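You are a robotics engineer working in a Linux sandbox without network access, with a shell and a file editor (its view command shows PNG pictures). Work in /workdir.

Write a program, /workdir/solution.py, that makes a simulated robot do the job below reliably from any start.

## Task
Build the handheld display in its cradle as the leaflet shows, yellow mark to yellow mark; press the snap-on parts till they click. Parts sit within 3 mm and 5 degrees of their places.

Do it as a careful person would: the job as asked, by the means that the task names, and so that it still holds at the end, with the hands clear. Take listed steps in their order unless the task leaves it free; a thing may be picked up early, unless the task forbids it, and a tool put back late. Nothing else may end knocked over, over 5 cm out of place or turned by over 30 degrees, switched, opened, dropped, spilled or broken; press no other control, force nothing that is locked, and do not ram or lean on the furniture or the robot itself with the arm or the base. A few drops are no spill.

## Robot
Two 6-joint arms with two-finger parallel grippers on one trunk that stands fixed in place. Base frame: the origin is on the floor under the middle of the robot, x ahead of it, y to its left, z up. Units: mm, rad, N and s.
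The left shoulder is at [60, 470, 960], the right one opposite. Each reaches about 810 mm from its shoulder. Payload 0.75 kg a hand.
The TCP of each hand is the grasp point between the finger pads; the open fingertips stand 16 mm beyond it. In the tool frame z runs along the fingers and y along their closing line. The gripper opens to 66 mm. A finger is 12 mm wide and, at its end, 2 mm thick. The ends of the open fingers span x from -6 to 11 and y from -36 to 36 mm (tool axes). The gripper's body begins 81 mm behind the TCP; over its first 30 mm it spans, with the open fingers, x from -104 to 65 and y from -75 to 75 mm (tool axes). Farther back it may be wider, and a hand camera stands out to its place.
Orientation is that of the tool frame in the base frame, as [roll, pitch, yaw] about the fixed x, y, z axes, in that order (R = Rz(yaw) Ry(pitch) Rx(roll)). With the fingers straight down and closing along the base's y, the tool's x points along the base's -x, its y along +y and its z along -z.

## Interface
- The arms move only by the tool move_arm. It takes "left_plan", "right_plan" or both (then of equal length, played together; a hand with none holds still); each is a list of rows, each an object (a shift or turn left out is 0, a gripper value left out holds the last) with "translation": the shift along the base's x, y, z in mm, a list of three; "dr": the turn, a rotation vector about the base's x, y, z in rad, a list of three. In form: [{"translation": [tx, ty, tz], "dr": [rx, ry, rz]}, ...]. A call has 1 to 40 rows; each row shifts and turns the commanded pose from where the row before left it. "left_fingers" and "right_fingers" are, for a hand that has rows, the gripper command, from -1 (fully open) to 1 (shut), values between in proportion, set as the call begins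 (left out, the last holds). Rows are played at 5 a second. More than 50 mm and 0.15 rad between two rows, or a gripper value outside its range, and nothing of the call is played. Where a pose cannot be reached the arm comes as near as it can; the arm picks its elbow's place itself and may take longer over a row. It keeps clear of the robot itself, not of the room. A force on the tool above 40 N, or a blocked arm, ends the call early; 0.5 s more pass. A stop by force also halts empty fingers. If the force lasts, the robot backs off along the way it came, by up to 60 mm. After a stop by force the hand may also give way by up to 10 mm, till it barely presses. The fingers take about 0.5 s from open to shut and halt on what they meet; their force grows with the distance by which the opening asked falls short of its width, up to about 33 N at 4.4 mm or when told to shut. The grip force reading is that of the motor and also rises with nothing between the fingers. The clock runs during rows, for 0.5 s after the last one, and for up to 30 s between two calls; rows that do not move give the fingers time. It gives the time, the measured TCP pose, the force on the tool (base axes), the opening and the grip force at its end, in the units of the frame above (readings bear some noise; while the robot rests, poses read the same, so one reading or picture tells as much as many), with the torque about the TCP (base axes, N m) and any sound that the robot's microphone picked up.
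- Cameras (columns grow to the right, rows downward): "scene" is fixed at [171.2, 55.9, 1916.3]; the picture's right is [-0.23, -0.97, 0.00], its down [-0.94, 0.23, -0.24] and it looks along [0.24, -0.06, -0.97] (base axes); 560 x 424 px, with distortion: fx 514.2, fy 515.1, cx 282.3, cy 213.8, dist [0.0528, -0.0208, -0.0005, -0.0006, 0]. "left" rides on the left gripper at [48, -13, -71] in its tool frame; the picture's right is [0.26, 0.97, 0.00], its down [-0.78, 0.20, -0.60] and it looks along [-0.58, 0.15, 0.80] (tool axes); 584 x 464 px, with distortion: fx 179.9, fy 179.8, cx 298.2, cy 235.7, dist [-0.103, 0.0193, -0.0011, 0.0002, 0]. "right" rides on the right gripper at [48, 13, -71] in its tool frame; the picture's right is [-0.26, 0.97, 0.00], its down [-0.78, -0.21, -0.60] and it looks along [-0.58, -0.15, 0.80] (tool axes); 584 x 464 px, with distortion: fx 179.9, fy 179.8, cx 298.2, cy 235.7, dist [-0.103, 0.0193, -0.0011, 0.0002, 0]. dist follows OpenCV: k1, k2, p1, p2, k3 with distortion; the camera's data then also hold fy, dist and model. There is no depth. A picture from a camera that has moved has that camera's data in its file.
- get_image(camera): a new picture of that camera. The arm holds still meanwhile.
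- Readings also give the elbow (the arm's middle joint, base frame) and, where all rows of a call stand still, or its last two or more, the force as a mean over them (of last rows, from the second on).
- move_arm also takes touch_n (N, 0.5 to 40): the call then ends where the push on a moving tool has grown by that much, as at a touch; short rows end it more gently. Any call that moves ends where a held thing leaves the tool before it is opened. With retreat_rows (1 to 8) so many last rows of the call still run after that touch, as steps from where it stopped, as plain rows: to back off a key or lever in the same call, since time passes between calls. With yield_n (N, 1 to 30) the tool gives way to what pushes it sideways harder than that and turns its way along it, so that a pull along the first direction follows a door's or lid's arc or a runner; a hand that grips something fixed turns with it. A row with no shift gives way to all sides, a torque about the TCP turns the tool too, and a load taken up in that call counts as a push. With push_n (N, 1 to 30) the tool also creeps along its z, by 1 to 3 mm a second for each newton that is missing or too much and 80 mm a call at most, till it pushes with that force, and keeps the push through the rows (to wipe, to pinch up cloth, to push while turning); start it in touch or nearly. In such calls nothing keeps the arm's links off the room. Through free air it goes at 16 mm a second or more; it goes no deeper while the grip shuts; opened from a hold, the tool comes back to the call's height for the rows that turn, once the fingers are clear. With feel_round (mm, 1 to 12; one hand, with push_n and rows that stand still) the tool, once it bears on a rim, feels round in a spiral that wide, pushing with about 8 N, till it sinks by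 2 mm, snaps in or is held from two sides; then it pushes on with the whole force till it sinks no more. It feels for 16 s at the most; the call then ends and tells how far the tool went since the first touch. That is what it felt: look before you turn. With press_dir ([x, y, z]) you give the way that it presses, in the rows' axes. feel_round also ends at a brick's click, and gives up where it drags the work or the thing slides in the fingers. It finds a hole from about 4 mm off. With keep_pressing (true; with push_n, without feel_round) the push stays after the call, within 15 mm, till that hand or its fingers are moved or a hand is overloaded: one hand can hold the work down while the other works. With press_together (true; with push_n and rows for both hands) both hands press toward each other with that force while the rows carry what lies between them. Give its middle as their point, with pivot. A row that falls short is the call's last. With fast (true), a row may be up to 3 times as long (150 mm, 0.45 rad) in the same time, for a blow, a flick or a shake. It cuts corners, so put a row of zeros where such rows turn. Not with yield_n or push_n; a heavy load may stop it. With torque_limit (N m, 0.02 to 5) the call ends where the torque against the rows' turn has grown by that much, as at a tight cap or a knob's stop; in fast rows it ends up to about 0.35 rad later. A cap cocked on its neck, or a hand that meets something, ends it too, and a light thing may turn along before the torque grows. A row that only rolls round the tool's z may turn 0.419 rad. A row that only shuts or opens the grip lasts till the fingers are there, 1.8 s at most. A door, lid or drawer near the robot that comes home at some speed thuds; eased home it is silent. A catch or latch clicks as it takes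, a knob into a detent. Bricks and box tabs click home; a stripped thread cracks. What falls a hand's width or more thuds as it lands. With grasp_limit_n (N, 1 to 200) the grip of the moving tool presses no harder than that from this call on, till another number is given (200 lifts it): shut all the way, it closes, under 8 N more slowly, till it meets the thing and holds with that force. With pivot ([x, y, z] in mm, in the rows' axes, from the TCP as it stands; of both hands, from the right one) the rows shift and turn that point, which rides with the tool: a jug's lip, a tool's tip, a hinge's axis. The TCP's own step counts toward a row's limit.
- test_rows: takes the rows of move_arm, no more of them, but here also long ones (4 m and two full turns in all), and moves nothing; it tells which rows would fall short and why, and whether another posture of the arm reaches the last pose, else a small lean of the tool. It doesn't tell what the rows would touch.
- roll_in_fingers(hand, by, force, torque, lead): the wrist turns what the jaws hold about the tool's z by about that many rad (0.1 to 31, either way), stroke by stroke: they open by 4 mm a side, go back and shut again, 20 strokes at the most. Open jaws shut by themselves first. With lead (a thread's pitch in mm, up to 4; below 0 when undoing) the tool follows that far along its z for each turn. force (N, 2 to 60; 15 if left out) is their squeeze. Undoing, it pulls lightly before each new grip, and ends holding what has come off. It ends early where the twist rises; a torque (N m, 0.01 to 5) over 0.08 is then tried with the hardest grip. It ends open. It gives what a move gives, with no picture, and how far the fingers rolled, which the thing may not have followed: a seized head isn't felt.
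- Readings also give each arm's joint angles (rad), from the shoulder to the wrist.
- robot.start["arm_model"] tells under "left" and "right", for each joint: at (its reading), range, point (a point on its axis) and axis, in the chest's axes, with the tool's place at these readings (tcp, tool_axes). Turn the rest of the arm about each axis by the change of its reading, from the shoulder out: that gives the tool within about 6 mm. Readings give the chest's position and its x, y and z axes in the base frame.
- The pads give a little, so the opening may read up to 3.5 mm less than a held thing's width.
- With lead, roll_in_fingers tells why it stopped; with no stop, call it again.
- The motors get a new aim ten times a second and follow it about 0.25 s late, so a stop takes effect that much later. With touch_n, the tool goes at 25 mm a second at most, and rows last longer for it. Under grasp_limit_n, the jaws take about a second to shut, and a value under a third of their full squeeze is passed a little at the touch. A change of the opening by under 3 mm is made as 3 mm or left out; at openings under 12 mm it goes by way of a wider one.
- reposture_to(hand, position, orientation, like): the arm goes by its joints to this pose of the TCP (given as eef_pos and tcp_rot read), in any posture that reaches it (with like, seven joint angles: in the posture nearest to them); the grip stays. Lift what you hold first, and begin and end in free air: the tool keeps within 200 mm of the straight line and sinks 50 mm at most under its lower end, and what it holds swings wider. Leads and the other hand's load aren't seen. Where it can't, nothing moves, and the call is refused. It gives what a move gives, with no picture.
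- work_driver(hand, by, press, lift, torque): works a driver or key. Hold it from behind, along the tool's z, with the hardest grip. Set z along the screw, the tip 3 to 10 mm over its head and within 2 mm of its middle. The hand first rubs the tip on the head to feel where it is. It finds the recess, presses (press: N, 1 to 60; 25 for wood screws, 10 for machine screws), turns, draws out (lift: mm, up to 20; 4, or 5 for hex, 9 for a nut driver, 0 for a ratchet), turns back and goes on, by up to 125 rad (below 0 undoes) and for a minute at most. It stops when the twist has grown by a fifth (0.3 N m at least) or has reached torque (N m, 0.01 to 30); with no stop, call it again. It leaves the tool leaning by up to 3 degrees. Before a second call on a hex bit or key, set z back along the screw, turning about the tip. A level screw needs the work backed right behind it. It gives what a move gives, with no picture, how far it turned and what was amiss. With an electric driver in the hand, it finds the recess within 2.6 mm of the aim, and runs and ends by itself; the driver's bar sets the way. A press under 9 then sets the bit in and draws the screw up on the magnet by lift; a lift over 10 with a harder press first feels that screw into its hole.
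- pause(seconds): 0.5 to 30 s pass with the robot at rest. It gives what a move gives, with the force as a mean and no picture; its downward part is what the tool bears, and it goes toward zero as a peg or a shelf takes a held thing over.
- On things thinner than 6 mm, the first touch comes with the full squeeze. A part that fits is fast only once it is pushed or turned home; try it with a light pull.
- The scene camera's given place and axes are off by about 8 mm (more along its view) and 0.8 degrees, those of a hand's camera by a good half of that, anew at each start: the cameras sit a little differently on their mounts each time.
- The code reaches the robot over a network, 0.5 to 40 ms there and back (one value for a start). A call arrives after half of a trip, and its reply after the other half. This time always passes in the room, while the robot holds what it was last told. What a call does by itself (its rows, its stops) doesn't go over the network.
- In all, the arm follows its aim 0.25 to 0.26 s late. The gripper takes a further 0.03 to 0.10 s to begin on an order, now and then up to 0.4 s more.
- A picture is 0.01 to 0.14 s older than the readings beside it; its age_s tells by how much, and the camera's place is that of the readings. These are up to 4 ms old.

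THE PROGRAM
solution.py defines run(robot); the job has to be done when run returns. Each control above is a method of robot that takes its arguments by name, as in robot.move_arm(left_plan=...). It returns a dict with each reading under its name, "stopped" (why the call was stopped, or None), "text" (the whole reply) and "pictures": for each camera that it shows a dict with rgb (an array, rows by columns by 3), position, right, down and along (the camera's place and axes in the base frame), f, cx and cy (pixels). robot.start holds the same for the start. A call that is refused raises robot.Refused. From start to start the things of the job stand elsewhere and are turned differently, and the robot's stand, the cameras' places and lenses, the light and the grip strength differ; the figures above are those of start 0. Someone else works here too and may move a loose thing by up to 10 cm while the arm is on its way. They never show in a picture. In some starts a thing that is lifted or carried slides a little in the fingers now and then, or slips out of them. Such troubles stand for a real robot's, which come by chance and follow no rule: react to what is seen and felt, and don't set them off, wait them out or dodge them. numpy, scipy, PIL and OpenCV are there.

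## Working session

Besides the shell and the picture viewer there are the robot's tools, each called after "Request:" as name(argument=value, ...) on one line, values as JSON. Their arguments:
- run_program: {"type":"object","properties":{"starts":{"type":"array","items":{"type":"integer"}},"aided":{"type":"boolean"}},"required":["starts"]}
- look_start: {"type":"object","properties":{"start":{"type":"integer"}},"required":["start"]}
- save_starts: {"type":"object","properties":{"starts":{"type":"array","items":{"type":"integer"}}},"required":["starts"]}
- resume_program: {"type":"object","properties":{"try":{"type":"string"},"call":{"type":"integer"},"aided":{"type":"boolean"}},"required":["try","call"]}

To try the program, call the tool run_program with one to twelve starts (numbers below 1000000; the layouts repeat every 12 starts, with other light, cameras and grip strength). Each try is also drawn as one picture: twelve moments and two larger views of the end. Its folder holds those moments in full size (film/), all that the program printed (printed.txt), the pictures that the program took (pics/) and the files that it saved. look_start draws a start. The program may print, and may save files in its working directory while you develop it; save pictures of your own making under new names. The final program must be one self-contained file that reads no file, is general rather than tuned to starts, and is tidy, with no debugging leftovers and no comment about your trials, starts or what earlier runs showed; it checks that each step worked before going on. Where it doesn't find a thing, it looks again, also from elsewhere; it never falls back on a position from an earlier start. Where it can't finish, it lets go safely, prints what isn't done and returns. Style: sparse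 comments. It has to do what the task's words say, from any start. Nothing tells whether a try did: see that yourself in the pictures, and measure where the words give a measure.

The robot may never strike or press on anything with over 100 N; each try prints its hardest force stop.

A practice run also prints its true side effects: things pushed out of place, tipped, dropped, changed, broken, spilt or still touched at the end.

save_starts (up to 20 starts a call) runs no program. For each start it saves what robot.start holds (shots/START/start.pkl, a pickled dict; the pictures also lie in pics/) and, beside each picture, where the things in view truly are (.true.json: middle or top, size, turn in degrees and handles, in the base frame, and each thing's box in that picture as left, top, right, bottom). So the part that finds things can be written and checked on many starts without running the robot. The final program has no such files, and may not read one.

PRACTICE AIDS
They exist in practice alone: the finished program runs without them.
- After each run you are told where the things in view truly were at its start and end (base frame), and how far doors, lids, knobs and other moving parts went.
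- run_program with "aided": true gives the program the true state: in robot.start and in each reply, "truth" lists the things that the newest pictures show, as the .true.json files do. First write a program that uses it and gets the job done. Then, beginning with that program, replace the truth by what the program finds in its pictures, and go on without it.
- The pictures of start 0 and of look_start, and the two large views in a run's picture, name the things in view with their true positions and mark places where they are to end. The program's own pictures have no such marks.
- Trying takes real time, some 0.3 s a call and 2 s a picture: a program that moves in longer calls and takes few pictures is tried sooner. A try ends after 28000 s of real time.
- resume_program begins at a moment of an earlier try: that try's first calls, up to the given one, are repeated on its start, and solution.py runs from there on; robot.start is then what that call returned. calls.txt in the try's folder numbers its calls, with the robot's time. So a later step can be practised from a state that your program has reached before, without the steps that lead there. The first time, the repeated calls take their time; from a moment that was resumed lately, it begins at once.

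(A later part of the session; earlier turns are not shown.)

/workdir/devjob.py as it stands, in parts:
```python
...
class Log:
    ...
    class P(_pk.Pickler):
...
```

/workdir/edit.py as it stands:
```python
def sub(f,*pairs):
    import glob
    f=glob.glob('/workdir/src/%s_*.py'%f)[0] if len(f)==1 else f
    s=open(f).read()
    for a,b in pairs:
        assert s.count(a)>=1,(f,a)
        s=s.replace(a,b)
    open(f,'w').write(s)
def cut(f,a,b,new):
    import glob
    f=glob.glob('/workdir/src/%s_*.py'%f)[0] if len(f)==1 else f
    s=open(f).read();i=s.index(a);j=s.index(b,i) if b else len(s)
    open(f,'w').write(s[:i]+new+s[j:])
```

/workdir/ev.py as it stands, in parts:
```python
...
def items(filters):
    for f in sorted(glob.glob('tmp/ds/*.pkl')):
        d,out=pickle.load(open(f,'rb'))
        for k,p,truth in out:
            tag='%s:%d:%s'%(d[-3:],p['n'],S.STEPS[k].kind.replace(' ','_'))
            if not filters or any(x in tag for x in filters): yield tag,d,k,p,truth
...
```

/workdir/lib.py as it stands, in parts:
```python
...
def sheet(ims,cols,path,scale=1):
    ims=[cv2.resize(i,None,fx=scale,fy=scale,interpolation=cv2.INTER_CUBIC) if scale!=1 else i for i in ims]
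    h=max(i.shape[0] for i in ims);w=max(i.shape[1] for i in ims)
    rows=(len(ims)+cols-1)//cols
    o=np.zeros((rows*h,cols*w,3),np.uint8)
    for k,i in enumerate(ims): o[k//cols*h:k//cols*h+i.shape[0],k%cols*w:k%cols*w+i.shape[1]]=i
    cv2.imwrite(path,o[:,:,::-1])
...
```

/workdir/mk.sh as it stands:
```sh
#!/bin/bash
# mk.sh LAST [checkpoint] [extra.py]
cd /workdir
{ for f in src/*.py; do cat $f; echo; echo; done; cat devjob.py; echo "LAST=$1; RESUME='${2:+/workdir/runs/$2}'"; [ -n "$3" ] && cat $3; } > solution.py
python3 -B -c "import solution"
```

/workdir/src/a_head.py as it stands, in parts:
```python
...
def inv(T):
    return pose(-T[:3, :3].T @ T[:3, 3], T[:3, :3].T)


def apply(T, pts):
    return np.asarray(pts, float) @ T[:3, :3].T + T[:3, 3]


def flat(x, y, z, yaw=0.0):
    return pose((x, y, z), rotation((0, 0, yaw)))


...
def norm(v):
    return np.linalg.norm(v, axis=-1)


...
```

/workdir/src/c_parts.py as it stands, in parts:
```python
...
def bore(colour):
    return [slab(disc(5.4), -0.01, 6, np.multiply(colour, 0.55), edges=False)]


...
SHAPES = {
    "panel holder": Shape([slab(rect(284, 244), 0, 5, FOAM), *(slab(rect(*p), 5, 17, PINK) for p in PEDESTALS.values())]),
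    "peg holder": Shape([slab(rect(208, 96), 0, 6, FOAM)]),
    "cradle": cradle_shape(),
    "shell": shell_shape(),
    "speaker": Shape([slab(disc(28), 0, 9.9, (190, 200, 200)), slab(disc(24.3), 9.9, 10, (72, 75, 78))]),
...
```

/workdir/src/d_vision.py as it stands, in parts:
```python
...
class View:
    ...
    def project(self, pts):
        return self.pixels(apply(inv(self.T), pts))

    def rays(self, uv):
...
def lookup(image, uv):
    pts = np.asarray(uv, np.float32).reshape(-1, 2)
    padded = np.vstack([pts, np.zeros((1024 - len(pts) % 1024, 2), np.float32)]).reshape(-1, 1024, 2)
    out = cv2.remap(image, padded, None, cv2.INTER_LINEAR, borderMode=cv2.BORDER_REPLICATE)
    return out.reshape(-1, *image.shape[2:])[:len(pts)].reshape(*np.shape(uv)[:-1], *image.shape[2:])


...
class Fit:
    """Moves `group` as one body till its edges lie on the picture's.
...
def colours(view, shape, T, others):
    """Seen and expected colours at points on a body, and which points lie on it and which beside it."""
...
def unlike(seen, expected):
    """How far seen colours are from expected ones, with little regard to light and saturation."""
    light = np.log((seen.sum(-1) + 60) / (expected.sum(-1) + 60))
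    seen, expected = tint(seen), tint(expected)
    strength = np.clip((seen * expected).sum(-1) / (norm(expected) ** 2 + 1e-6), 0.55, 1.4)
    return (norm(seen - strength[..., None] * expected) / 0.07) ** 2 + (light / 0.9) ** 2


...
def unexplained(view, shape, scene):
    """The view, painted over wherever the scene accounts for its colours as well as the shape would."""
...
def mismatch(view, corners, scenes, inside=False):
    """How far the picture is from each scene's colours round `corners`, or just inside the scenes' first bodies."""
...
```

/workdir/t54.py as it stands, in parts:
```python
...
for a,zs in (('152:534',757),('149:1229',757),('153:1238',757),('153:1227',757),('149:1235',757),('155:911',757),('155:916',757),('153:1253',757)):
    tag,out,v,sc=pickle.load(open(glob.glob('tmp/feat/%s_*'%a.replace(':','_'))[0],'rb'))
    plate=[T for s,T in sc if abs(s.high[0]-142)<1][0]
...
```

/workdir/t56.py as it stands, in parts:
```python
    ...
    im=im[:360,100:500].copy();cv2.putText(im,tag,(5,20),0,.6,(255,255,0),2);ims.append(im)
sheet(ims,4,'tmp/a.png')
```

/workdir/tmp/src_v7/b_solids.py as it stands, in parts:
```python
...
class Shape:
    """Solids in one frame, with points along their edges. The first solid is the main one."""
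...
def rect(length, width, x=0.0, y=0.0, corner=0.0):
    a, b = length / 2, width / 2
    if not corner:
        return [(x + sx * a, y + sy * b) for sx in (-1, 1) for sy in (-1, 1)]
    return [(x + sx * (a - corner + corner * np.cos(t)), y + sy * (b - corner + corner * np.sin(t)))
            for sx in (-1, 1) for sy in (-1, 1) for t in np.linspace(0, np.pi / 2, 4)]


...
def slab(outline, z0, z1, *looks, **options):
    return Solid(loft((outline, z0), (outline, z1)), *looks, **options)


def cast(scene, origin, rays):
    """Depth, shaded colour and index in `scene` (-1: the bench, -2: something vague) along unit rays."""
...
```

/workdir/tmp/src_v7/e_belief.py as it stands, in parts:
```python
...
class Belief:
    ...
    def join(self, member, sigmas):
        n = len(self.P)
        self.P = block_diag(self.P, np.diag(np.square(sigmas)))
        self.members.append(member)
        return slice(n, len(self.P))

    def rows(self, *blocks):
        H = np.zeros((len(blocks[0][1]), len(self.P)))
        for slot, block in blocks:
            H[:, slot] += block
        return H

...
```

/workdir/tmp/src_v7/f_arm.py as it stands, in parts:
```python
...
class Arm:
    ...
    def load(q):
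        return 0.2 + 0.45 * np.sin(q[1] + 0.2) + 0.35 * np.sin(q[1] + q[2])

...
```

```bash
cd /workdir && sleep 570; wc -l tmp/ev1.txt; cat tmp/ev1.err
```

```text
181 tmp/ev1.txt

real	9m58.709s
user	19m37.621s
sys	0m2.623s
```

```bash
cd /workdir && cat > t57.py <<'E'
# features for all dumped candidates
from ev import *
def feats(f):
    tag,out,v,sc=pickle.load(open(f,'rb'));P={};rows=[]
    for r in out:
        sh=S.SHAPES[r['kind']];T=r['T']
        if r['kind'] not in P: P[r['kind']]=S.unexplained(v,sh,sc)
        seen,exp,on,beside=S.colours(P[r['kind']],sh,T,sc)
        nov=np.clip(S.norm(seen-S.PAINT)/(S.norm(S.colours(v,sh,T,sc)[0]-S.PAINT)+1e-6),0,1)
        a,b=S.mismatch(v,S.apply(T,sh.corners),[[(sh,T),*sc],sc])
        s2,e2,on,beside=S.colours(v,sh,T,sc);e0=S.colours(v,sh,T@S.flat(0,0,0),sc)[1]
        rows.append(dict(r,tag=tag,non=nov[on].mean() if on.any() else 0,nbe=nov[beside].mean() if beside.any() else 0,a=a,b=b,on=on.sum(),
            dist=S.norm(T[:3,3]-v.T[:3,3])))
    return rows
if __name__=='__main__':
    with Pool(2) as P: R=sum(P.map(feats,sorted(glob.glob('tmp/feat/*.pkl'))),[])
    pickle.dump(R,open('tmp/R.pkl','wb'));print(len(R))
E
sleep 400; wc -l tmp/ev1.txt; cat tmp/ev1.err
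```

```text
181 tmp/ev1.txt

real	9m58.709s
user	19m37.621s
sys	0m2.623s
```

```bash
cd /workdir && ls t57.py && time python3 t57.py && python3 - <<'E'
import pickle,numpy as np
from collections import defaultdict
R=pickle.load(open('tmp/R.pkl','rb'))
G=defaultdict(list)
for r in R: G[r['tag']].append(r)
def s(r): return '%s m%.2f s%.2f l%.2f e%.2f n%.2f/%.2f'%(r['label'][0],r['mark'],r['score'],r['like'],r['a']/r['b'],r['non'],r['nbe'])
for tag,g in G.items():
    T=[r for r in g if r['label'][0]=='T'];X=[r for r in g if r['label'][0]=='x']
    f=lambda r:r['mark']*np.clip(1.15-r['a']/r['b'],0,.6)
    t=max(T,key=f) if T else None;x=max(X,key=f) if X else None
    if (t and f(t)<0.16) or (x and f(x)>0.06): print(tag,'|',s(t) if t else '-','|',s(x)+' '+x['kind'][:4]+str(x['T'][:3,3].round().astype(int).tolist()) if x and f(x)>.03 else '')
E
```

```text
t57.py
1696
142:1022:yellow_cap | T m0.36 s0.82 l0.53 e1.00 n0.83/0.10 | 
143:147:speaker | T m0.78 s0.91 l0.89 e0.60 n0.92/0.03 | x m0.23 s0.57 l0.43 e0.71 n0.64/0.25 tipp[327, -426, 750]
144:617:diffuser | - | x m0.20 s0.37 l0.57 e0.82 n0.99/0.65 diff[675, -1, 757]
144:622:diffuser | - | x m0.29 s0.54 l0.56 e0.85 n0.98/0.60 diff[677, 1, 756]
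144:626:diffuser | - | x m0.60 s0.83 l0.89 e1.01 n0.58/0.11 diff[501, 10, 777]
144:632:diffuser | T m0.79 s0.89 l0.94 e0.17 n0.98/0.08 | x m0.30 s0.69 l0.45 e0.25 n0.88/0.01 diff[368, 16, 756]
144:636:diffuser | T m0.80 s0.88 l0.95 e0.17 n0.98/0.06 | x m0.29 s0.75 l0.83 e0.81 n0.69/0.04 diff[495, 4, 780]
144:659:diffuser | T m0.81 s0.89 l0.94 e0.18 n0.98/0.07 | x m0.50 s0.61 l0.86 e0.94 n0.73/0.07 diff[498, 6, 780]
144:663:diffuser | T m0.81 s0.89 l0.95 e0.15 n0.98/0.07 | x m0.31 s0.78 l0.85 e0.81 n0.69/0.02 diff[492, 10, 782]
145:606:diffuser | T m0.86 s0.95 l0.95 e0.21 n0.99/0.05 | x m0.26 s0.92 l0.86 e0.92 n0.52/0.07 diff[494, 23, 784]
145:637:diffuser | T m0.89 s0.96 l0.96 e0.16 n0.99/0.06 | x m0.23 s0.36 l0.89 e0.88 n0.58/0.10 diff[504, 20, 778]
145:675:diffuser | T m0.89 s0.96 l0.96 e0.15 n0.99/0.06 | x m0.51 s0.85 l0.88 e0.84 n0.60/0.11 diff[498, 22, 782]
146:446:frame | T m0.74 s0.86 l0.89 e0.28 n0.97/0.04 | x m0.20 s0.43 l0.47 e0.72 n0.46/0.22 fram[418, 206, 756]
146:450:frame | T m0.76 s0.90 l0.88 e0.28 n0.98/0.03 | x m0.19 s0.44 l0.46 e0.73 n0.48/0.29 fram[416, 204, 754]
146:671:diffuser | T m0.79 s0.93 l0.91 e0.29 n1.00/0.14 | x m0.41 s0.49 l0.88 e0.84 n0.93/0.24 diff[498, 15, 780]
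146:675:diffuser | T m0.80 s0.92 l0.92 e0.24 n0.99/0.05 | x m0.58 s0.70 l0.86 e0.93 n0.75/0.22 diff[497, 8, 780]
147:367:spacer | T m0.26 s0.86 l0.35 e0.80 n0.35/0.02 | x m0.38 s0.51 l0.92 e1.04 n0.27/0.14 tipp[460, -75, 749]
147:371:spacer | T m0.29 s0.90 l0.37 e0.78 n0.72/0.06 | 
147:377:spacer | T m0.30 s0.84 l0.39 e0.65 n0.87/0.07 | x m0.19 s0.38 l0.56 e0.96 n1.00/0.85 tipp[722, -203, 741]
147:381:spacer | T m0.31 s0.88 l0.40 e0.75 n0.74/0.04 | 
148:189:battery | T m0.68 s0.86 l0.83 e0.45 n0.99/0.04 | x m0.18 s0.34 l0.55 e0.79 n0.69/0.16 flip[366, 6, 742]
148:838:cover | T m0.21 s0.31 l0.69 e0.84 n0.81/0.06 | 
149:1220:bezel | T m0.40 s0.74 l0.55 e0.82 n0.60/0.23 | x m0.19 s0.38 l0.50 e0.85 n0.49/0.31 beze[499, 256, 759]
149:1224:bezel | T m0.31 s0.51 l0.61 e0.85 n0.71/0.22 | x m0.18 s0.33 l0.55 e0.88 n0.69/0.41 beze[446, 255, 755]
149:1235:bezel | T m0.39 s0.68 l0.58 e0.83 n0.65/0.24 | x m0.19 s0.46 l0.42 e0.82 n0.62/0.30 beze[455, 249, 753]
149:1239:bezel | T m0.40 s0.64 l0.62 e0.78 n0.77/0.17 | x m0.21 s0.34 l0.61 e0.98 n0.21/0.12 beze[354, 165, 758]
149:1245:bezel | T m0.43 s0.68 l0.64 e0.70 n0.66/0.17 | x m0.28 s0.51 l0.56 e0.76 n0.87/0.38 beze[471, 255, 746]
149:1653:knob | T m0.41 s0.66 l0.65 e1.16 n0.79/0.01 | x m0.26 s0.63 l0.44 e1.01 n0.58/0.34 tipp[498, 4, 781]
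149:1668:knob | T m0.39 s0.68 l0.61 e1.06 n0.84/0.01 | x m0.40 s0.70 l0.60 e0.98 n0.08/0.02 tipp[486, -1, 781]
149:1672:knob | - | x m0.28 s0.40 l0.72 e0.92 n0.01/0.03 knob[490, -1, 781]
149:1678:knob | T m0.43 s0.66 l0.67 e1.06 n0.84/0.01 | 
149:1688:knob | T m0.43 s0.75 l0.62 e1.06 n0.83/0.01 | x m0.22 s0.60 l0.38 e0.97 n0.48/0.21 tipp[502, 21, 779]
149:190:battery | T m0.71 s0.87 l0.86 e0.45 n0.99/0.05 | x m0.22 s0.40 l0.60 e0.81 n0.68/0.16 flip[367, 7, 741]
149:321:spacer | T m0.56 s0.87 l0.71 e0.46 n0.73/0.05 | x m0.37 s0.47 l0.90 e0.92 n0.31/0.12 tipp[451, 70, 748]
149:371:spacer | T m0.56 s0.88 l0.69 e0.48 n0.70/0.05 | x m0.42 s0.55 l0.88 e0.99 n0.24/0.09 tipp[476, 81, 748]
149:711:light_guide | T m0.58 s0.81 l0.75 e0.95 n0.47/0.01 | 
149:716:light_guide | - | x m0.19 s0.33 l0.70 e0.41 n0.78/0.04 ligh[469, 240, 759]
149:752:light_guide | T m0.45 s0.64 l0.74 e0.39 n0.88/0.03 | x m0.15 s0.34 l0.44 e0.70 n0.48/0.23 ligh[448, 253, 758]
149:756:light_guide | T m0.46 s0.65 l0.74 e0.40 n0.88/0.02 | x m0.13 s0.30 l0.45 e0.65 n0.51/0.27 ligh[449, 253, 759]
149:956:diffuser | T m0.62 s0.79 l0.80 e0.30 n0.99/0.17 | x m0.24 s0.43 l0.58 e0.60 n0.56/0.29 diff[446, 254, 757]
149:964:diffuser | T m0.51 s0.73 l0.75 e0.32 n0.98/0.17 | x m0.24 s0.44 l0.56 e0.63 n0.77/0.27 diff[466, 281, 747]
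149:969:diffuser | T m0.45 s0.56 l0.84 e0.28 n0.99/0.15 | x m0.21 s0.42 l0.52 e0.85 n0.42/0.18 diff[510, 237, 758]
149:975:diffuser | T m0.42 s0.66 l0.67 e0.48 n0.93/0.15 | x m0.15 s0.33 l0.49 e0.67 n0.56/0.25 diff[451, 246, 753]
150:127:speaker | - | x m0.53 s0.63 l0.87 e0.91 n0.16/0.11 tipp[535, 0, 748]
151:459:board | T m0.38 s0.67 l0.56 e0.84 n0.97/0.05 | 
151:462:board | T m0.37 s0.64 l0.58 e0.86 n0.92/0.04 | 
151:468:board | T m0.32 s0.63 l0.50 e0.93 n0.89/0.08 | 
151:498:board | T m0.38 s0.66 l0.57 e0.81 n0.97/0.05 | 
151:502:board | T m0.36 s0.64 l0.57 e0.86 n0.92/0.04 | 
151:508:board | T m0.27 s0.57 l0.48 e0.94 n0.91/0.08 | 
152:230:spacer | T m0.77 s0.95 l0.89 e0.18 n0.85/0.08 | x m0.21 s0.38 l0.64 e0.83 n0.98/0.43 tipp[775, -246, 743]
152:304:spacer | T m0.72 s0.89 l0.87 e0.30 n0.89/0.03 | x m0.27 s0.35 l0.87 e0.89 n0.06/0.02 tipp[460, 38, 748]
152:353:spacer | T m0.65 s0.86 l0.82 e0.33 n0.93/0.10 | x m0.27 s0.35 l0.87 e0.84 n0.11/0.02 tipp[460, 38, 749]
152:534:board | T m0.36 s0.41 l0.88 e0.85 n0.98/0.06 | 
153:1223:bezel | T m0.34 s0.59 l0.58 e0.74 n0.62/0.07 | 
153:1227:bezel | T m0.30 s0.53 l0.58 e0.78 n0.73/0.10 | 
153:1233:bezel | T m0.34 s0.67 l0.51 e0.75 n0.60/0.07 | 
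153:81:shell | T m0.43 s0.61 l0.71 e0.83 n0.91/0.02 | 
153:86:shell | T m0.33 s0.59 l0.57 e0.80 n0.95/0.02 | 
154:74:shell | T m0.47 s0.59 l0.81 e0.89 n0.93/0.01 | 
154:782:screen | T m0.76 s0.86 l0.90 e0.28 n0.75/0.04 | x m0.22 s0.53 l0.46 e0.88 n0.06/0.01 flip[499, 58, 759]
154:78:shell | T m0.41 s0.50 l0.84 e0.87 n0.93/0.01 | x m0.17 s0.32 l0.54 e0.97 n0.88/0.11 shel[396, -231, 740]
154:84:shell | T m0.43 s0.67 l0.78 e0.81 n0.92/0.01 | 
154:868:screen | T m0.76 s0.91 l0.86 e0.41 n0.94/0.01 | x m0.29 s0.48 l0.62 e0.73 n0.71/0.19 flip[364, -53, 740]
155:1217:green_cap | T m0.29 s0.47 l0.69 e0.86 n0.74/0.07 | 
155:1221:green_cap | T m0.36 s0.51 l0.78 e0.80 n0.86/0.06 | 
155:1232:green_cap | T m0.40 s0.58 l0.79 e0.76 n0.84/0.03 | 
155:1286:green_cap | T m0.33 s0.50 l0.74 e0.77 n0.80/0.07 | 
155:1290:green_cap | T m0.38 s0.52 l0.79 e0.77 n0.85/0.07 | 
155:624:light_guide | T m0.71 s0.96 l0.77 e0.34 n0.93/0.05 | x m0.66 s0.94 l0.72 e0.71 n0.06/0.01 ligh[553, 277, 756]
155:627:light_guide | T m0.79 s0.96 l0.86 e0.38 n0.98/0.03 | x m0.64 s0.92 l0.73 e0.85 n0.07/0.02 ligh[553, 276, 755]
155:72:shell | T m0.48 s0.60 l0.82 e0.83 n0.94/0.04 | 
155:87:shell | T m0.37 s0.54 l0.71 e0.91 n0.94/0.01 | x m0.23 s0.55 l0.44 e1.00 n0.61/0.19 shel[598, -298, 758]
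real	1m5.679s
user	1m52.941s
sys	0m2.564s
```

```bash
cd /workdir && cat > t58.py <<'E'
import pickle,numpy as np
from collections import defaultdict,Counter
from scipy.optimize import minimize
np.set_printoptions(precision=2,suppress=True,linewidth=200)
R=pickle.load(open('tmp/R.pkl','rb'))
G=defaultdict(list)
for r in R: r['e']=r['a']/r['b'];r['w']=r['mark']/r['score']/r['like'];G[r['tag']].append(r)
def s(r): return '%s %.2f m%.2f s%.2f l%.2f e%.2f n%.2f/%.2f'%(r['label'][0],f(r),r['mark'],r['score'],r['like'],r['e'],r['non'],r['nbe'])
def f(r): return np.sqrt(r['mark']*max(r['non']-1.5*r['nbe'],0.03))*np.clip(1.9-r['e'],0,1.15)/1.15
Ts=[];Xs=[];src=Counter();need=[]
for tag,g in G.items():
    T=[r for r in g if r['label'][0]=='T'];C=[r for r in g if r['label'][0]=='c']
    t=max(T,key=f) if T else None
    X=[r for r in g if r['label'][0]=='x' and not (t and f(t)>f(r) and np.hypot(*(t['T'][:2,3]-r['T'][:2,3]))<45)]
    x=max(X,key=f) if X else None;c=max(C,key=f) if C else None
    if t: Ts.append(f(t));need.append((tag,{(r['src'] or ('w',0))[0] for r in T if f(r)>.9*f(t)},min((r['src'] or (0,0))[1] for r in T if f(r)>.9*f(t))))
    if x: Xs.append(f(x))
    if (t and f(t)<0.42) or (x and f(x)>0.3): print(tag,'|',s(t) if t else '-','|',s(x)+' '+x['kind'][:4]+str(x['T'][:3,3].round().astype(int).tolist()) if x and f(x)>.25 else '')
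print(np.percentile(Ts,[2,5,10,25,50,75]),np.percentile(Xs,[50,75,90,95,98,100]))
for k in ('w',2,20,42,100,101,102,103): print(k,sum(k in n[1] for n in need),[n[0] for n in need if n[1]=={k}])
print([n for n in need if not n[1]&{'w',2,20}],Counter(n[2] for n in need))
print('classes')
for tag,g in G.items():
    T=[r for r in g if r['label'][0]=='T'];C=[r for r in g if r['label'][0]=='c']
    if C:
        c=max(C,key=f);t=max(T,key=f) if T else None
        if not t or f(c)>.88*f(t): print(tag,'|',t and t['kind'][:4]+' '+s(t),'|',c['kind'][:4],s(c))
E
python3 t58.py
```

```text
142:1022:yellow_cap | T 0.39 m0.36 s0.77 l0.55 e1.02 n0.84/0.07 | 
144:617:diffuser | - | x 0.45 m0.66 s0.91 l0.91 e1.05 n0.63/0.04 diff[502, 8, 778]
144:626:diffuser | - | x 0.43 m0.69 s0.82 l0.90 e1.04 n0.58/0.07 diff[502, 2, 778]
144:636:diffuser | T 0.85 m0.80 s0.88 l0.95 e0.17 n0.98/0.06 | x 0.41 m0.32 s0.80 l0.85 e0.85 n0.68/0.03 diff[493, 10, 782]
144:659:diffuser | T 0.84 m0.81 s0.89 l0.94 e0.18 n0.98/0.07 | x 0.46 m0.50 s0.61 l0.86 e0.94 n0.73/0.07 diff[498, 6, 780]
144:663:diffuser | T 0.85 m0.81 s0.89 l0.95 e0.15 n0.98/0.07 | x 0.43 m0.31 s0.78 l0.85 e0.81 n0.69/0.02 diff[492, 10, 782]
145:675:diffuser | T 0.90 m0.89 s0.96 l0.96 e0.15 n0.99/0.06 | x 0.44 m0.51 s0.85 l0.88 e0.84 n0.60/0.11 diff[498, 22, 782]
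146:671:diffuser | T 0.79 m0.79 s0.93 l0.91 e0.29 n1.00/0.14 | x 0.50 m0.54 s0.64 l0.87 e0.93 n0.81/0.11 diff[499, 7, 783]
146:675:diffuser | T 0.86 m0.80 s0.92 l0.92 e0.24 n0.99/0.05 | x 0.42 m0.58 s0.70 l0.86 e0.93 n0.75/0.22 diff[497, 8, 780]
147:367:spacer | T 0.28 m0.26 s0.86 l0.35 e0.80 n0.35/0.02 | 
147:371:spacer | T 0.42 m0.29 s0.90 l0.37 e0.78 n0.72/0.06 | 
148:838:cover | T 0.36 m0.21 s0.31 l0.69 e0.84 n0.81/0.06 | 
149:1220:bezel | T 0.30 m0.40 s0.74 l0.55 e0.82 n0.60/0.23 | 
149:1224:bezel | T 0.31 m0.31 s0.51 l0.61 e0.85 n0.71/0.22 | 
149:1235:bezel | T 0.32 m0.38 s0.66 l0.59 e0.83 n0.66/0.23 | 
149:1245:bezel | T 0.41 m0.43 s0.68 l0.64 e0.70 n0.66/0.17 | 
149:1352:cover | T 0.74 m0.59 s0.70 l0.85 e0.60 n0.99/0.04 | x 0.32 m0.17 s0.32 l0.64 e0.85 n0.80/0.07 cove[519, -286, 740]
149:1653:knob | T 0.36 m0.41 s0.66 l0.65 e1.16 n0.79/0.01 | 
149:1668:knob | T 0.42 m0.39 s0.68 l0.61 e1.06 n0.84/0.01 | 
149:716:light_guide | - | x 0.37 m0.19 s0.33 l0.70 e0.41 n0.78/0.04 ligh[469, 240, 759]
150:194:speaker | T 0.38 m0.27 s0.53 l0.56 e0.52 n0.54/0.01 | 
151:468:board | T 0.42 m0.32 s0.63 l0.50 e0.93 n0.89/0.08 | 
151:508:board | T 0.39 m0.27 s0.57 l0.48 e0.94 n0.91/0.08 | 
153:1223:bezel | T 0.42 m0.34 s0.59 l0.58 e0.74 n0.62/0.07 | 
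153:1227:bezel | T 0.41 m0.30 s0.53 l0.58 e0.78 n0.73/0.10 | 
153:1233:bezel | T 0.41 m0.34 s0.67 l0.51 e0.75 n0.60/0.07 | 
155:1217:green_cap | T 0.39 m0.29 s0.47 l0.69 e0.86 n0.74/0.07 | 
[0.32 0.39 0.42 0.55 0.64 0.78] [0.09 0.19 0.28 0.41 0.45 0.5 ]
w 39 ['149:1220:bezel']
2 134 ['145:576:diffuser', '145:602:diffuser', '145:637:diffuser', '145:675:diffuser', '148:1066:yellow_cap', '148:954:yellow_cap', '148:969:yellow_cap', '149:321:spacer', '149:325:spacer', '149:349:spacer', '149:352:spacer', '149:371:spacer', '149:375:spacer', '149:397:spacer', '151:508:board', '152:301:spacer', '152:304:spacer', '152:350:spacer', '152:353:spacer', '153:1227:bezel', '153:1426:red_cap', '153:1430:red_cap', '153:1437:red_cap', '153:1441:red_cap', '153:1448:red_cap', '153:1451:red_cap', '153:1457:red_cap', '153:675:spacer', '154:372:spacer', '154:376:spacer', '155:1217:green_cap', '155:1290:green_cap', '155:420:spacer', '155:424:spacer']
20 54 ['152:534:board']
42 55 []
100 27 ['148:838:cover']
101 13 ['149:752:light_guide']
102 5 []
103 10 []
[('148:561:light_guide', {42.0, 103}, 0), ('148:838:cover', {100}, 0), ('149:752:light_guide', {101}, 1), ('150:117:speaker', {42.0, 100}, 0)] Counter({0: 141, 1: 3})
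classes
142:1026:yellow_cap | yell T 0.68 m0.66 s0.90 l0.84 e0.23 n0.99/0.19 | flip c 0.66 m0.60 s0.89 l0.78 e0.34 n0.99/0.19
142:1131:green_cap | gree T 0.66 m0.54 s0.75 l0.82 e0.71 n0.95/0.09 | flip c 0.59 m0.50 s0.75 l0.77 e0.83 n0.95/0.09
148:1011:yellow_cap | tipp T 0.62 m0.49 s0.69 l0.80 e0.41 n0.98/0.13 | yell c 0.58 m0.49 s0.76 l0.76 e0.46 n0.99/0.21
148:954:yellow_cap | flip T 0.62 m0.48 s0.80 l0.71 e0.54 n0.96/0.11 | yell c 0.62 m0.49 s0.80 l0.72 e0.54 n0.96/0.11
148:958:yellow_cap | flip T 0.58 m0.43 s0.71 l0.70 e0.43 n0.97/0.12 | yell c 0.58 m0.42 s0.70 l0.69 e0.46 n0.97/0.12
148:964:yellow_cap | flip T 0.58 m0.42 s0.72 l0.66 e0.63 n0.89/0.06 | yell c 0.60 m0.45 s0.77 l0.69 e0.62 n0.91/0.07
148:969:yellow_cap | flip T 0.62 m0.49 s0.81 l0.71 e0.52 n0.88/0.07 | yell c 0.64 m0.51 s0.82 l0.72 e0.50 n0.89/0.06
149:1653:knob | flip T 0.36 m0.41 s0.66 l0.65 e1.16 n0.79/0.01 | knob c 0.39 m0.41 s0.63 l0.67 e1.11 n0.79/0.01
149:1662:knob | None | knob c 0.20 m0.21 s0.60 l0.41 e1.34 n0.84/0.01
149:1668:knob | flip T 0.42 m0.39 s0.68 l0.61 e1.06 n0.84/0.01 | knob c 0.39 m0.35 s0.59 l0.61 e1.04 n0.82/0.01
149:1678:knob | flip T 0.43 m0.43 s0.67 l0.67 e1.06 n0.84/0.01 | knob c 0.44 m0.41 s0.61 l0.69 e1.03 n0.84/0.01
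149:1688:knob | flip T 0.43 m0.43 s0.75 l0.62 e1.06 n0.83/0.01 | knob c 0.45 m0.44 s0.72 l0.64 e1.03 n0.83/0.01
153:1437:red_cap | tipp T 0.57 m0.41 s0.63 l0.73 e0.52 n0.86/0.04 | red  c 0.54 m0.38 s0.63 l0.68 e0.57 n0.89/0.07
153:1448:red_cap | tipp T 0.60 m0.44 s0.71 l0.71 e0.52 n0.91/0.06 | red  c 0.54 m0.37 s0.62 l0.68 e0.58 n0.94/0.10
153:1457:red_cap | tipp T 0.63 m0.51 s0.77 l0.75 e0.59 n0.86/0.06 | red  c 0.56 m0.42 s0.68 l0.73 e0.62 n0.84/0.06
153:675:spacer | spac T 0.64 m0.52 s0.84 l0.68 e0.46 n0.93/0.10 | tipp c 0.57 m0.41 s0.68 l0.68 e0.55 n0.88/0.07
154:782:screen | scre T 0.73 m0.76 s0.86 l0.90 e0.28 n0.75/0.04 | flip c 0.67 m0.64 s0.77 l0.85 e0.29 n0.75/0.04
154:786:screen | scre T 0.65 m0.70 s0.83 l0.87 e0.40 n0.80/0.13 | flip c 0.64 m0.63 s0.78 l0.84 e0.37 n0.75/0.07
154:865:screen | scre T 0.81 m0.74 s0.90 l0.84 e0.44 n0.90/0.01 | flip c 0.74 m0.62 s0.82 l0.78 e0.52 n0.90/0.02
154:868:screen | scre T 0.84 m0.76 s0.91 l0.86 e0.41 n0.94/0.01 | flip c 0.76 m0.62 s0.80 l0.80 e0.51 n0.94/0.01
154:892:screen | scre T 0.81 m0.74 s0.91 l0.84 e0.41 n0.90/0.01 | flip c 0.75 m0.64 s0.84 l0.79 e0.49 n0.90/0.01
155:1217:green_cap | tipp T 0.39 m0.29 s0.47 l0.69 e0.86 n0.74/0.07 | gree c 0.50 m0.38 s0.57 l0.78 e0.80 n0.85/0.09
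155:1221:green_cap | tipp T 0.50 m0.36 s0.51 l0.78 e0.80 n0.86/0.06 | gree c 0.52 m0.36 s0.53 l0.80 e0.75 n0.94/0.13
155:1232:green_cap | tipp T 0.56 m0.40 s0.58 l0.79 e0.76 n0.84/0.03 | gree c 0.54 m0.45 s0.68 l0.76 e0.71 n0.76/0.07
155:1286:green_cap | tipp T 0.47 m0.33 s0.50 l0.74 e0.77 n0.80/0.07 | gree c 0.56 m0.41 s0.60 l0.81 e0.72 n0.91/0.09
155:1290:green_cap | tipp T 0.52 m0.38 s0.52 l0.79 e0.77 n0.85/0.07 | gree c 0.53 m0.36 s0.50 l0.82 e0.73 n0.93/0.10
155:1296:green_cap | tipp T 0.55 m0.39 s0.60 l0.74 e0.73 n0.80/0.03 | gree c 0.58 m0.42 s0.65 l0.77 e0.71 n0.87/0.05
```

```bash
cd /workdir && cat > t59.py <<'E'
from ev import *
def render(v,sc,box,s=1):
    u,w=np.meshgrid(np.arange(box[0],box[2],1/s)-.5+.5/s,np.arange(box[1],box[3],1/s)-.5+.5/s);uv=np.stack([u,w],-1).reshape(-1,2)
    return np.clip(S.cast(sc,v.T[:3,3],v.rays(uv))[1].reshape(*u.shape,3),0,255).astype(np.uint8)
ims=[]
for a in sys.argv[1:]:
    tag,out,v,sc=pickle.load(open(glob.glob('tmp/feat/%s_*'%a.replace(':','_'))[0],'rb'))
    b=max([r for r in out if r['label'][0]=='T'],key=lambda r:r['mark']);sh=S.SHAPES[b['kind']]
    c=v.project(S.apply(b['T'],(0,0,sh.face/2))).round().astype(int);box=(c[0]-20,c[1]-20,c[0]+20,c[1]+20)
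    im=cv2.resize(v.rgb.astype(np.uint8)[box[1]:box[3],box[0]:box[2]],None,fx=5,fy=5,interpolation=cv2.INTER_CUBIC)
    cv2.putText(im,a,(5,15),0,.5,(255,255,0),1);ims+=[im,render(v,[(sh,b['T']),*sc],box,5)]
sheet(ims,8,'tmp/a.png')
E
python3 t59.py 155:1217 155:1221 155:1232 155:1290 155:1296 148:1011 148:1014 148:1066 153:1430 153:1437 153:1441 153:1451 148:958 148:969 142:1026 142:1131 149:1653 149:1668 149:1678 149:1688 150:117 150:199 152:304 153:680
```

```text
(no output)
```

View /workdir/tmp/a.png

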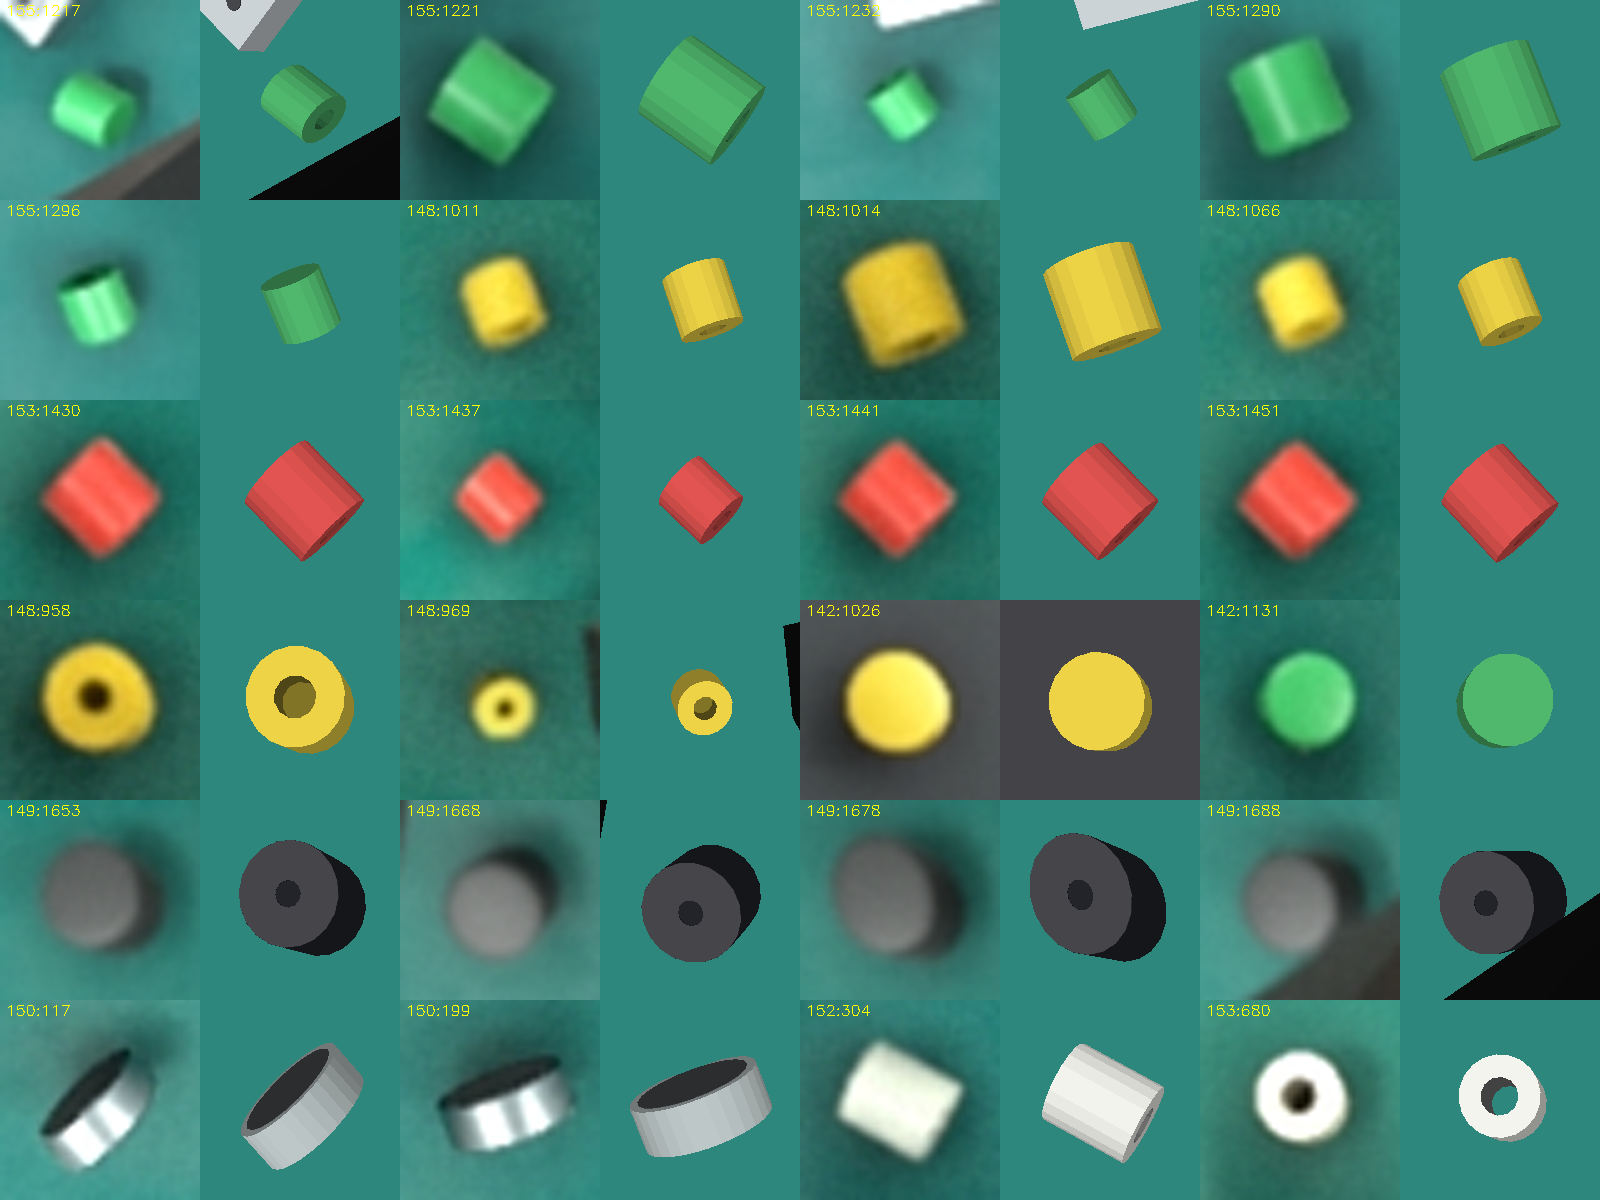

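```bash
cd /workdir && python3 - <<'E'
from edit import *
sub('c',('np.multiply(colour, 0.55)','np.multiply(colour, 0.25)'))
E
./mk.sh 18; cat > t60.py <<'E'
from ev import *
def overlap(v,sh,T,sc,centre,r):
    uv=centre+np.stack(np.meshgrid(*[np.linspace(-r,r,50)]*2),-1).reshape(-1,2)
    eye,rays=v.T[:3,3],v.rays(uv);seen=S.lookup(v.rgb,uv);bg=S.cast(sc,eye,rays)[1];on=S.cast([(sh,T),*sc],eye,rays)[2]==0
    own=np.min([S.unlike(seen,s.colour) for s in sh.solids[:2]],0)
    m=np.clip(.5+2*(np.minimum(S.unlike(seen,bg*.8),2)-np.minimum(own,2)),0,1)*(bg.max(1)>20)
    return (m*on).sum()/np.maximum(m,on).sum()
def go(f):
    tag,out,v,sc=pickle.load(open(f,'rb'));C=[r for r in out if r['label'][0] in'Tc']
    if not any(r['label'][0]=='T' for r in C): return ''
    t=max([r for r in C if r['label'][0]=='T'],key=lambda r:r['mark']);txt=[]
    uv=v.project(S.apply(t['T'],S.SHAPES[t['kind']].corners));c=uv.mean(0);rad=np.ptp(uv,axis=0).max()*.75
    for kind in sorted({r['kind'] for r in C if r['kind'] not in S.FLIPPED or r is t},key=lambda k:k!=t['kind']):
        r=max([r for r in C if r['kind']==kind],key=lambda r:r['mark']);sh=S.SHAPES[kind];T=r['T']
        dark=[(S.Shape([S.slab(S.rect(300,300),-1,0,np.multiply(S.BENCH,.65),edges=False)]),S.flat(*T[:2,3],740.01))]
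        f=S.Fit(v,[(sh,T)],T,np.diag(np.square([2,2,2,.03,.03,.15 if kind in S.TIPPED else 1e-3])),sc+dark)
        txt.append('%s s%.2f d%.2f o%.2f o%.2f'%(kind[:4],r['score'],f.score,overlap(v,sh,T,sc,c,rad),overlap(v,sh,f.frame,sc,c,rad)))
    e=''
    if t['kind'] in S.TIPPED and 'spacer' not in tag or 'cap' in tag or 'knob' in tag:
        base=t['kind'].replace('flipped ','');T=t['T']
        ways=[(t['kind'],T),(t['kind'],T@S.flat(0,0,0,np.pi))] if t['kind'] in S.TIPPED else [(base,T),('flipped '+base,T)]
        m=S.mismatch(v,S.apply(T,S.SHAPES[t['kind']].corners),[[(S.SHAPES[k],U),*sc] for k,U in ways],True)
        e=' apart %.2f'%(m[0]/m[1])+(' faces camera: %s %.2f'%('top' if (w:=S.apply(S.inv(T),v.T[:3,3]))[0]>0 else 'foot',abs(w[0])/S.norm(w)) if t['kind'] in S.TIPPED else '')
    return tag+' '+' | '.join(txt)+e if len(txt)>1 or e else ''
if __name__=='__main__':
    with Pool(2) as P:
        for r in P.imap(go,[f for f in sorted(glob.glob('tmp/feat/*.pkl')) if any(k in f for k in('cap','knob','spacer','speaker'))]):
            if r: print(r)
E
python3 t60.py
```

```text
142:1022:yellow_cap yell s0.82 d0.81 o0.74 o0.72 | tipp s0.52 d0.51 o0.77 o0.78 apart 0.55
142:1026:yellow_cap yell s0.90 d0.89 o0.77 o0.77 | tipp s0.53 d0.51 o0.79 o0.79 apart 0.28
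142:1126:green_cap gree s0.77 d0.94 o0.92 o0.91 | tipp s0.43 d0.61 o0.78 o0.76 apart 0.28
142:1131:green_cap gree s0.75 d0.94 o0.89 o0.89 | tipp s0.38 d0.54 o0.84 o0.84 apart 0.36
147:367:spacer spac s0.86 d0.91 o0.46 o0.46 | tipp s0.56 d0.64 o0.47 o0.47
147:371:spacer spac s0.90 d0.90 o0.68 o0.68 | tipp s0.55 d0.57 o0.68 o0.67
147:377:spacer spac s0.84 d0.87 o0.60 o0.60 | tipp s0.62 d0.68 o0.61 o0.60
147:381:spacer spac s0.89 d0.87 o0.69 o0.69 | tipp s0.57 d0.62 o0.67 o0.67
148:1011:yellow_cap tipp s0.69 d0.83 o0.74 o0.75 | yell s0.76 d0.70 o0.65 o0.65 apart 1.17 faces camera: foot 0.23
148:1014:yellow_cap tipp s0.66 d0.78 o0.80 o0.83 | yell s0.61 d0.59 o0.73 o0.73 apart 0.98 faces camera: foot 0.17
148:1066:yellow_cap tipp s0.71 d0.87 o0.76 o0.77 | yell s0.62 d0.70 o0.69 o0.70 apart 1.22 faces camera: foot 0.28
148:954:yellow_cap flip s0.80 d0.90 o0.75 o0.75 | tipp s0.57 d0.68 o0.74 o0.74 | yell s0.80 d0.91 o0.75 o0.76 apart 1.15
148:958:yellow_cap flip s0.71 d0.86 o0.79 o0.80 | tipp s0.49 d0.53 o0.79 o0.80 | yell s0.70 d0.86 o0.79 o0.80 apart 1.54
148:964:yellow_cap flip s0.72 d0.79 o0.82 o0.83 | tipp s0.55 d0.55 o0.78 o0.79 | yell s0.77 d0.80 o0.80 o0.81 apart 1.04
148:969:yellow_cap flip s0.81 d0.84 o0.75 o0.75 | tipp s0.67 d0.73 o0.74 o0.73 | yell s0.82 d0.85 o0.76 o0.76 apart 1.03
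149:1653:knob flip s0.66 d0.77 o0.81 o0.82 | knob s0.63 d0.79 o0.81 o0.82 | tipp s0.38 d0.48 o0.43 o0.46 apart 0.83
149:1668:knob flip s0.68 d0.78 o0.86 o0.86 | knob s0.59 d0.66 o0.83 o0.84 | tipp s0.33 d0.36 o0.63 o0.66 apart 0.72
149:1678:knob flip s0.67 d0.74 o0.84 o0.86 | knob s0.61 d0.76 o0.84 o0.86 apart 0.83
149:1688:knob flip s0.75 d0.79 o0.86 o0.89 | tipp s0.32 d0.38 o0.60 o0.64 | knob s0.72 d0.75 o0.86 o0.90 apart 0.79
149:321:spacer spac s0.87 d0.87 o0.66 o0.66 | tipp s0.56 d0.51 o0.58 o0.59
149:325:spacer spac s0.93 d0.93 o0.72 o0.72 | tipp s0.40 d0.40 o0.64 o0.64
149:352:spacer spac s0.94 d0.94 o0.72 o0.72 | tipp s0.43 d0.43 o0.63 o0.63
149:375:spacer spac s0.93 d0.93 o0.71 o0.71 | tipp s0.42 d0.42 o0.64 o0.64
150:117:speaker tipp s0.74 d0.70 o0.66 o0.65 apart 0.58 faces camera: top 0.26
150:121:speaker tipp s0.65 d0.67 o0.67 o0.71 apart 1.00 faces camera: foot 0.10
150:194:speaker tipp s0.53 d0.43 o0.57 o0.57 apart 1.01 faces camera: foot 0.19
150:199:speaker tipp s0.74 d0.70 o0.71 o0.72 apart 0.66 faces camera: top 0.24
151:336:spacer spac s0.87 d0.87 o0.70 o0.69 | tipp s0.63 d0.58 o0.75 o0.74
151:339:spacer spac s0.92 d0.92 o0.80 o0.80 | tipp s0.57 d0.57 o0.77 o0.78
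152:226:spacer spac s0.93 d0.93 o0.75 o0.75 | tipp s0.64 d0.62 o0.79 o0.79
152:230:spacer spac s0.95 d0.95 o0.82 o0.82 | tipp s0.50 d0.50 o0.69 o0.68
152:301:spacer tipp s0.93 d0.95 o0.86 o0.86 | spac s0.52 d0.51 o0.65 o0.66
152:304:spacer tipp s0.89 d0.93 o0.91 o0.92 | spac s0.39 d0.38 o0.67 o0.69
152:350:spacer spac s0.90 d0.93 o0.78 o0.79 | tipp s0.68 d0.70 o0.80 o0.82
152:353:spacer spac s0.86 d0.91 o0.83 o0.84 | tipp s0.56 d0.54 o0.75 o0.78
153:1426:red_cap tipp s0.75 d0.88 o0.79 o0.80 | red  s0.51 d0.68 o0.79 o0.77 apart 1.00 faces camera: top 0.02
153:1430:red_cap tipp s0.70 d0.85 o0.86 o0.87 | red  s0.58 d0.66 o0.75 o0.76 apart 1.01 faces camera: foot 0.14
153:1437:red_cap tipp s0.63 d0.79 o0.82 o0.83 | red  s0.63 d0.71 o0.74 o0.76 apart 1.08 faces camera: foot 0.22
153:1441:red_cap tipp s0.71 d0.87 o0.84 o0.88 | red  s0.54 d0.62 o0.74 o0.76 apart 1.00 faces camera: foot 0.15
153:1448:red_cap tipp s0.71 d0.82 o0.83 o0.86 | red  s0.62 d0.69 o0.76 o0.77 apart 1.06 faces camera: foot 0.21
153:1451:red_cap tipp s0.66 d0.79 o0.84 o0.86 | red  s0.57 d0.61 o0.73 o0.74 apart 1.01 faces camera: foot 0.15
153:1457:red_cap tipp s0.77 d0.84 o0.83 o0.82 | red  s0.68 d0.77 o0.80 o0.80 apart 1.02 faces camera: top 0.12
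153:675:spacer spac s0.84 d0.91 o0.78 o0.78 | tipp s0.68 d0.65 o0.80 o0.80
153:680:spacer spac s0.93 d0.95 o0.76 o0.76 | tipp s0.56 d0.52 o0.80 o0.80
154:372:spacer spac s0.85 d0.87 o0.82 o0.82 | tipp s0.72 d0.71 o0.73 o0.73
154:376:spacer spac s0.93 d0.94 o0.80 o0.80 | tipp s0.47 d0.52 o0.79 o0.78
155:1217:green_cap tipp s0.47 d0.73 o0.62 o0.82 | gree s0.57 d0.66 o0.71 o0.78 apart 1.19 faces camera: foot 0.46
155:1221:green_cap tipp s0.51 d0.84 o0.77 o0.90 | gree s0.53 d0.65 o0.80 o0.82 apart 0.99 faces camera: foot 0.15
155:1232:green_cap tipp s0.58 d0.82 o0.89 o0.89 | gree s0.68 d0.76 o0.73 o0.80 apart 1.03 faces camera: top 0.16
155:1286:green_cap tipp s0.50 d0.85 o0.74 o0.86 | gree s0.60 d0.74 o0.81 o0.83 apart 1.05 faces camera: foot 0.22
155:1290:green_cap tipp s0.52 d0.84 o0.76 o0.91 | gree s0.50 d0.56 o0.81 o0.83 apart 1.00 faces camera: foot 0.14
155:1296:green_cap tipp s0.60 d0.72 o0.85 o0.87 | gree s0.63 d0.72 o0.83 o0.84 apart 1.13 faces camera: top 0.25
155:420:spacer spac s0.89 d0.92 o0.81 o0.81 | tipp s0.56 d0.55 o0.77 o0.78
155:424:spacer spac s0.87 d0.91 o0.86 o0.86 | tipp s0.51 d0.50 o0.77 o0.78
```

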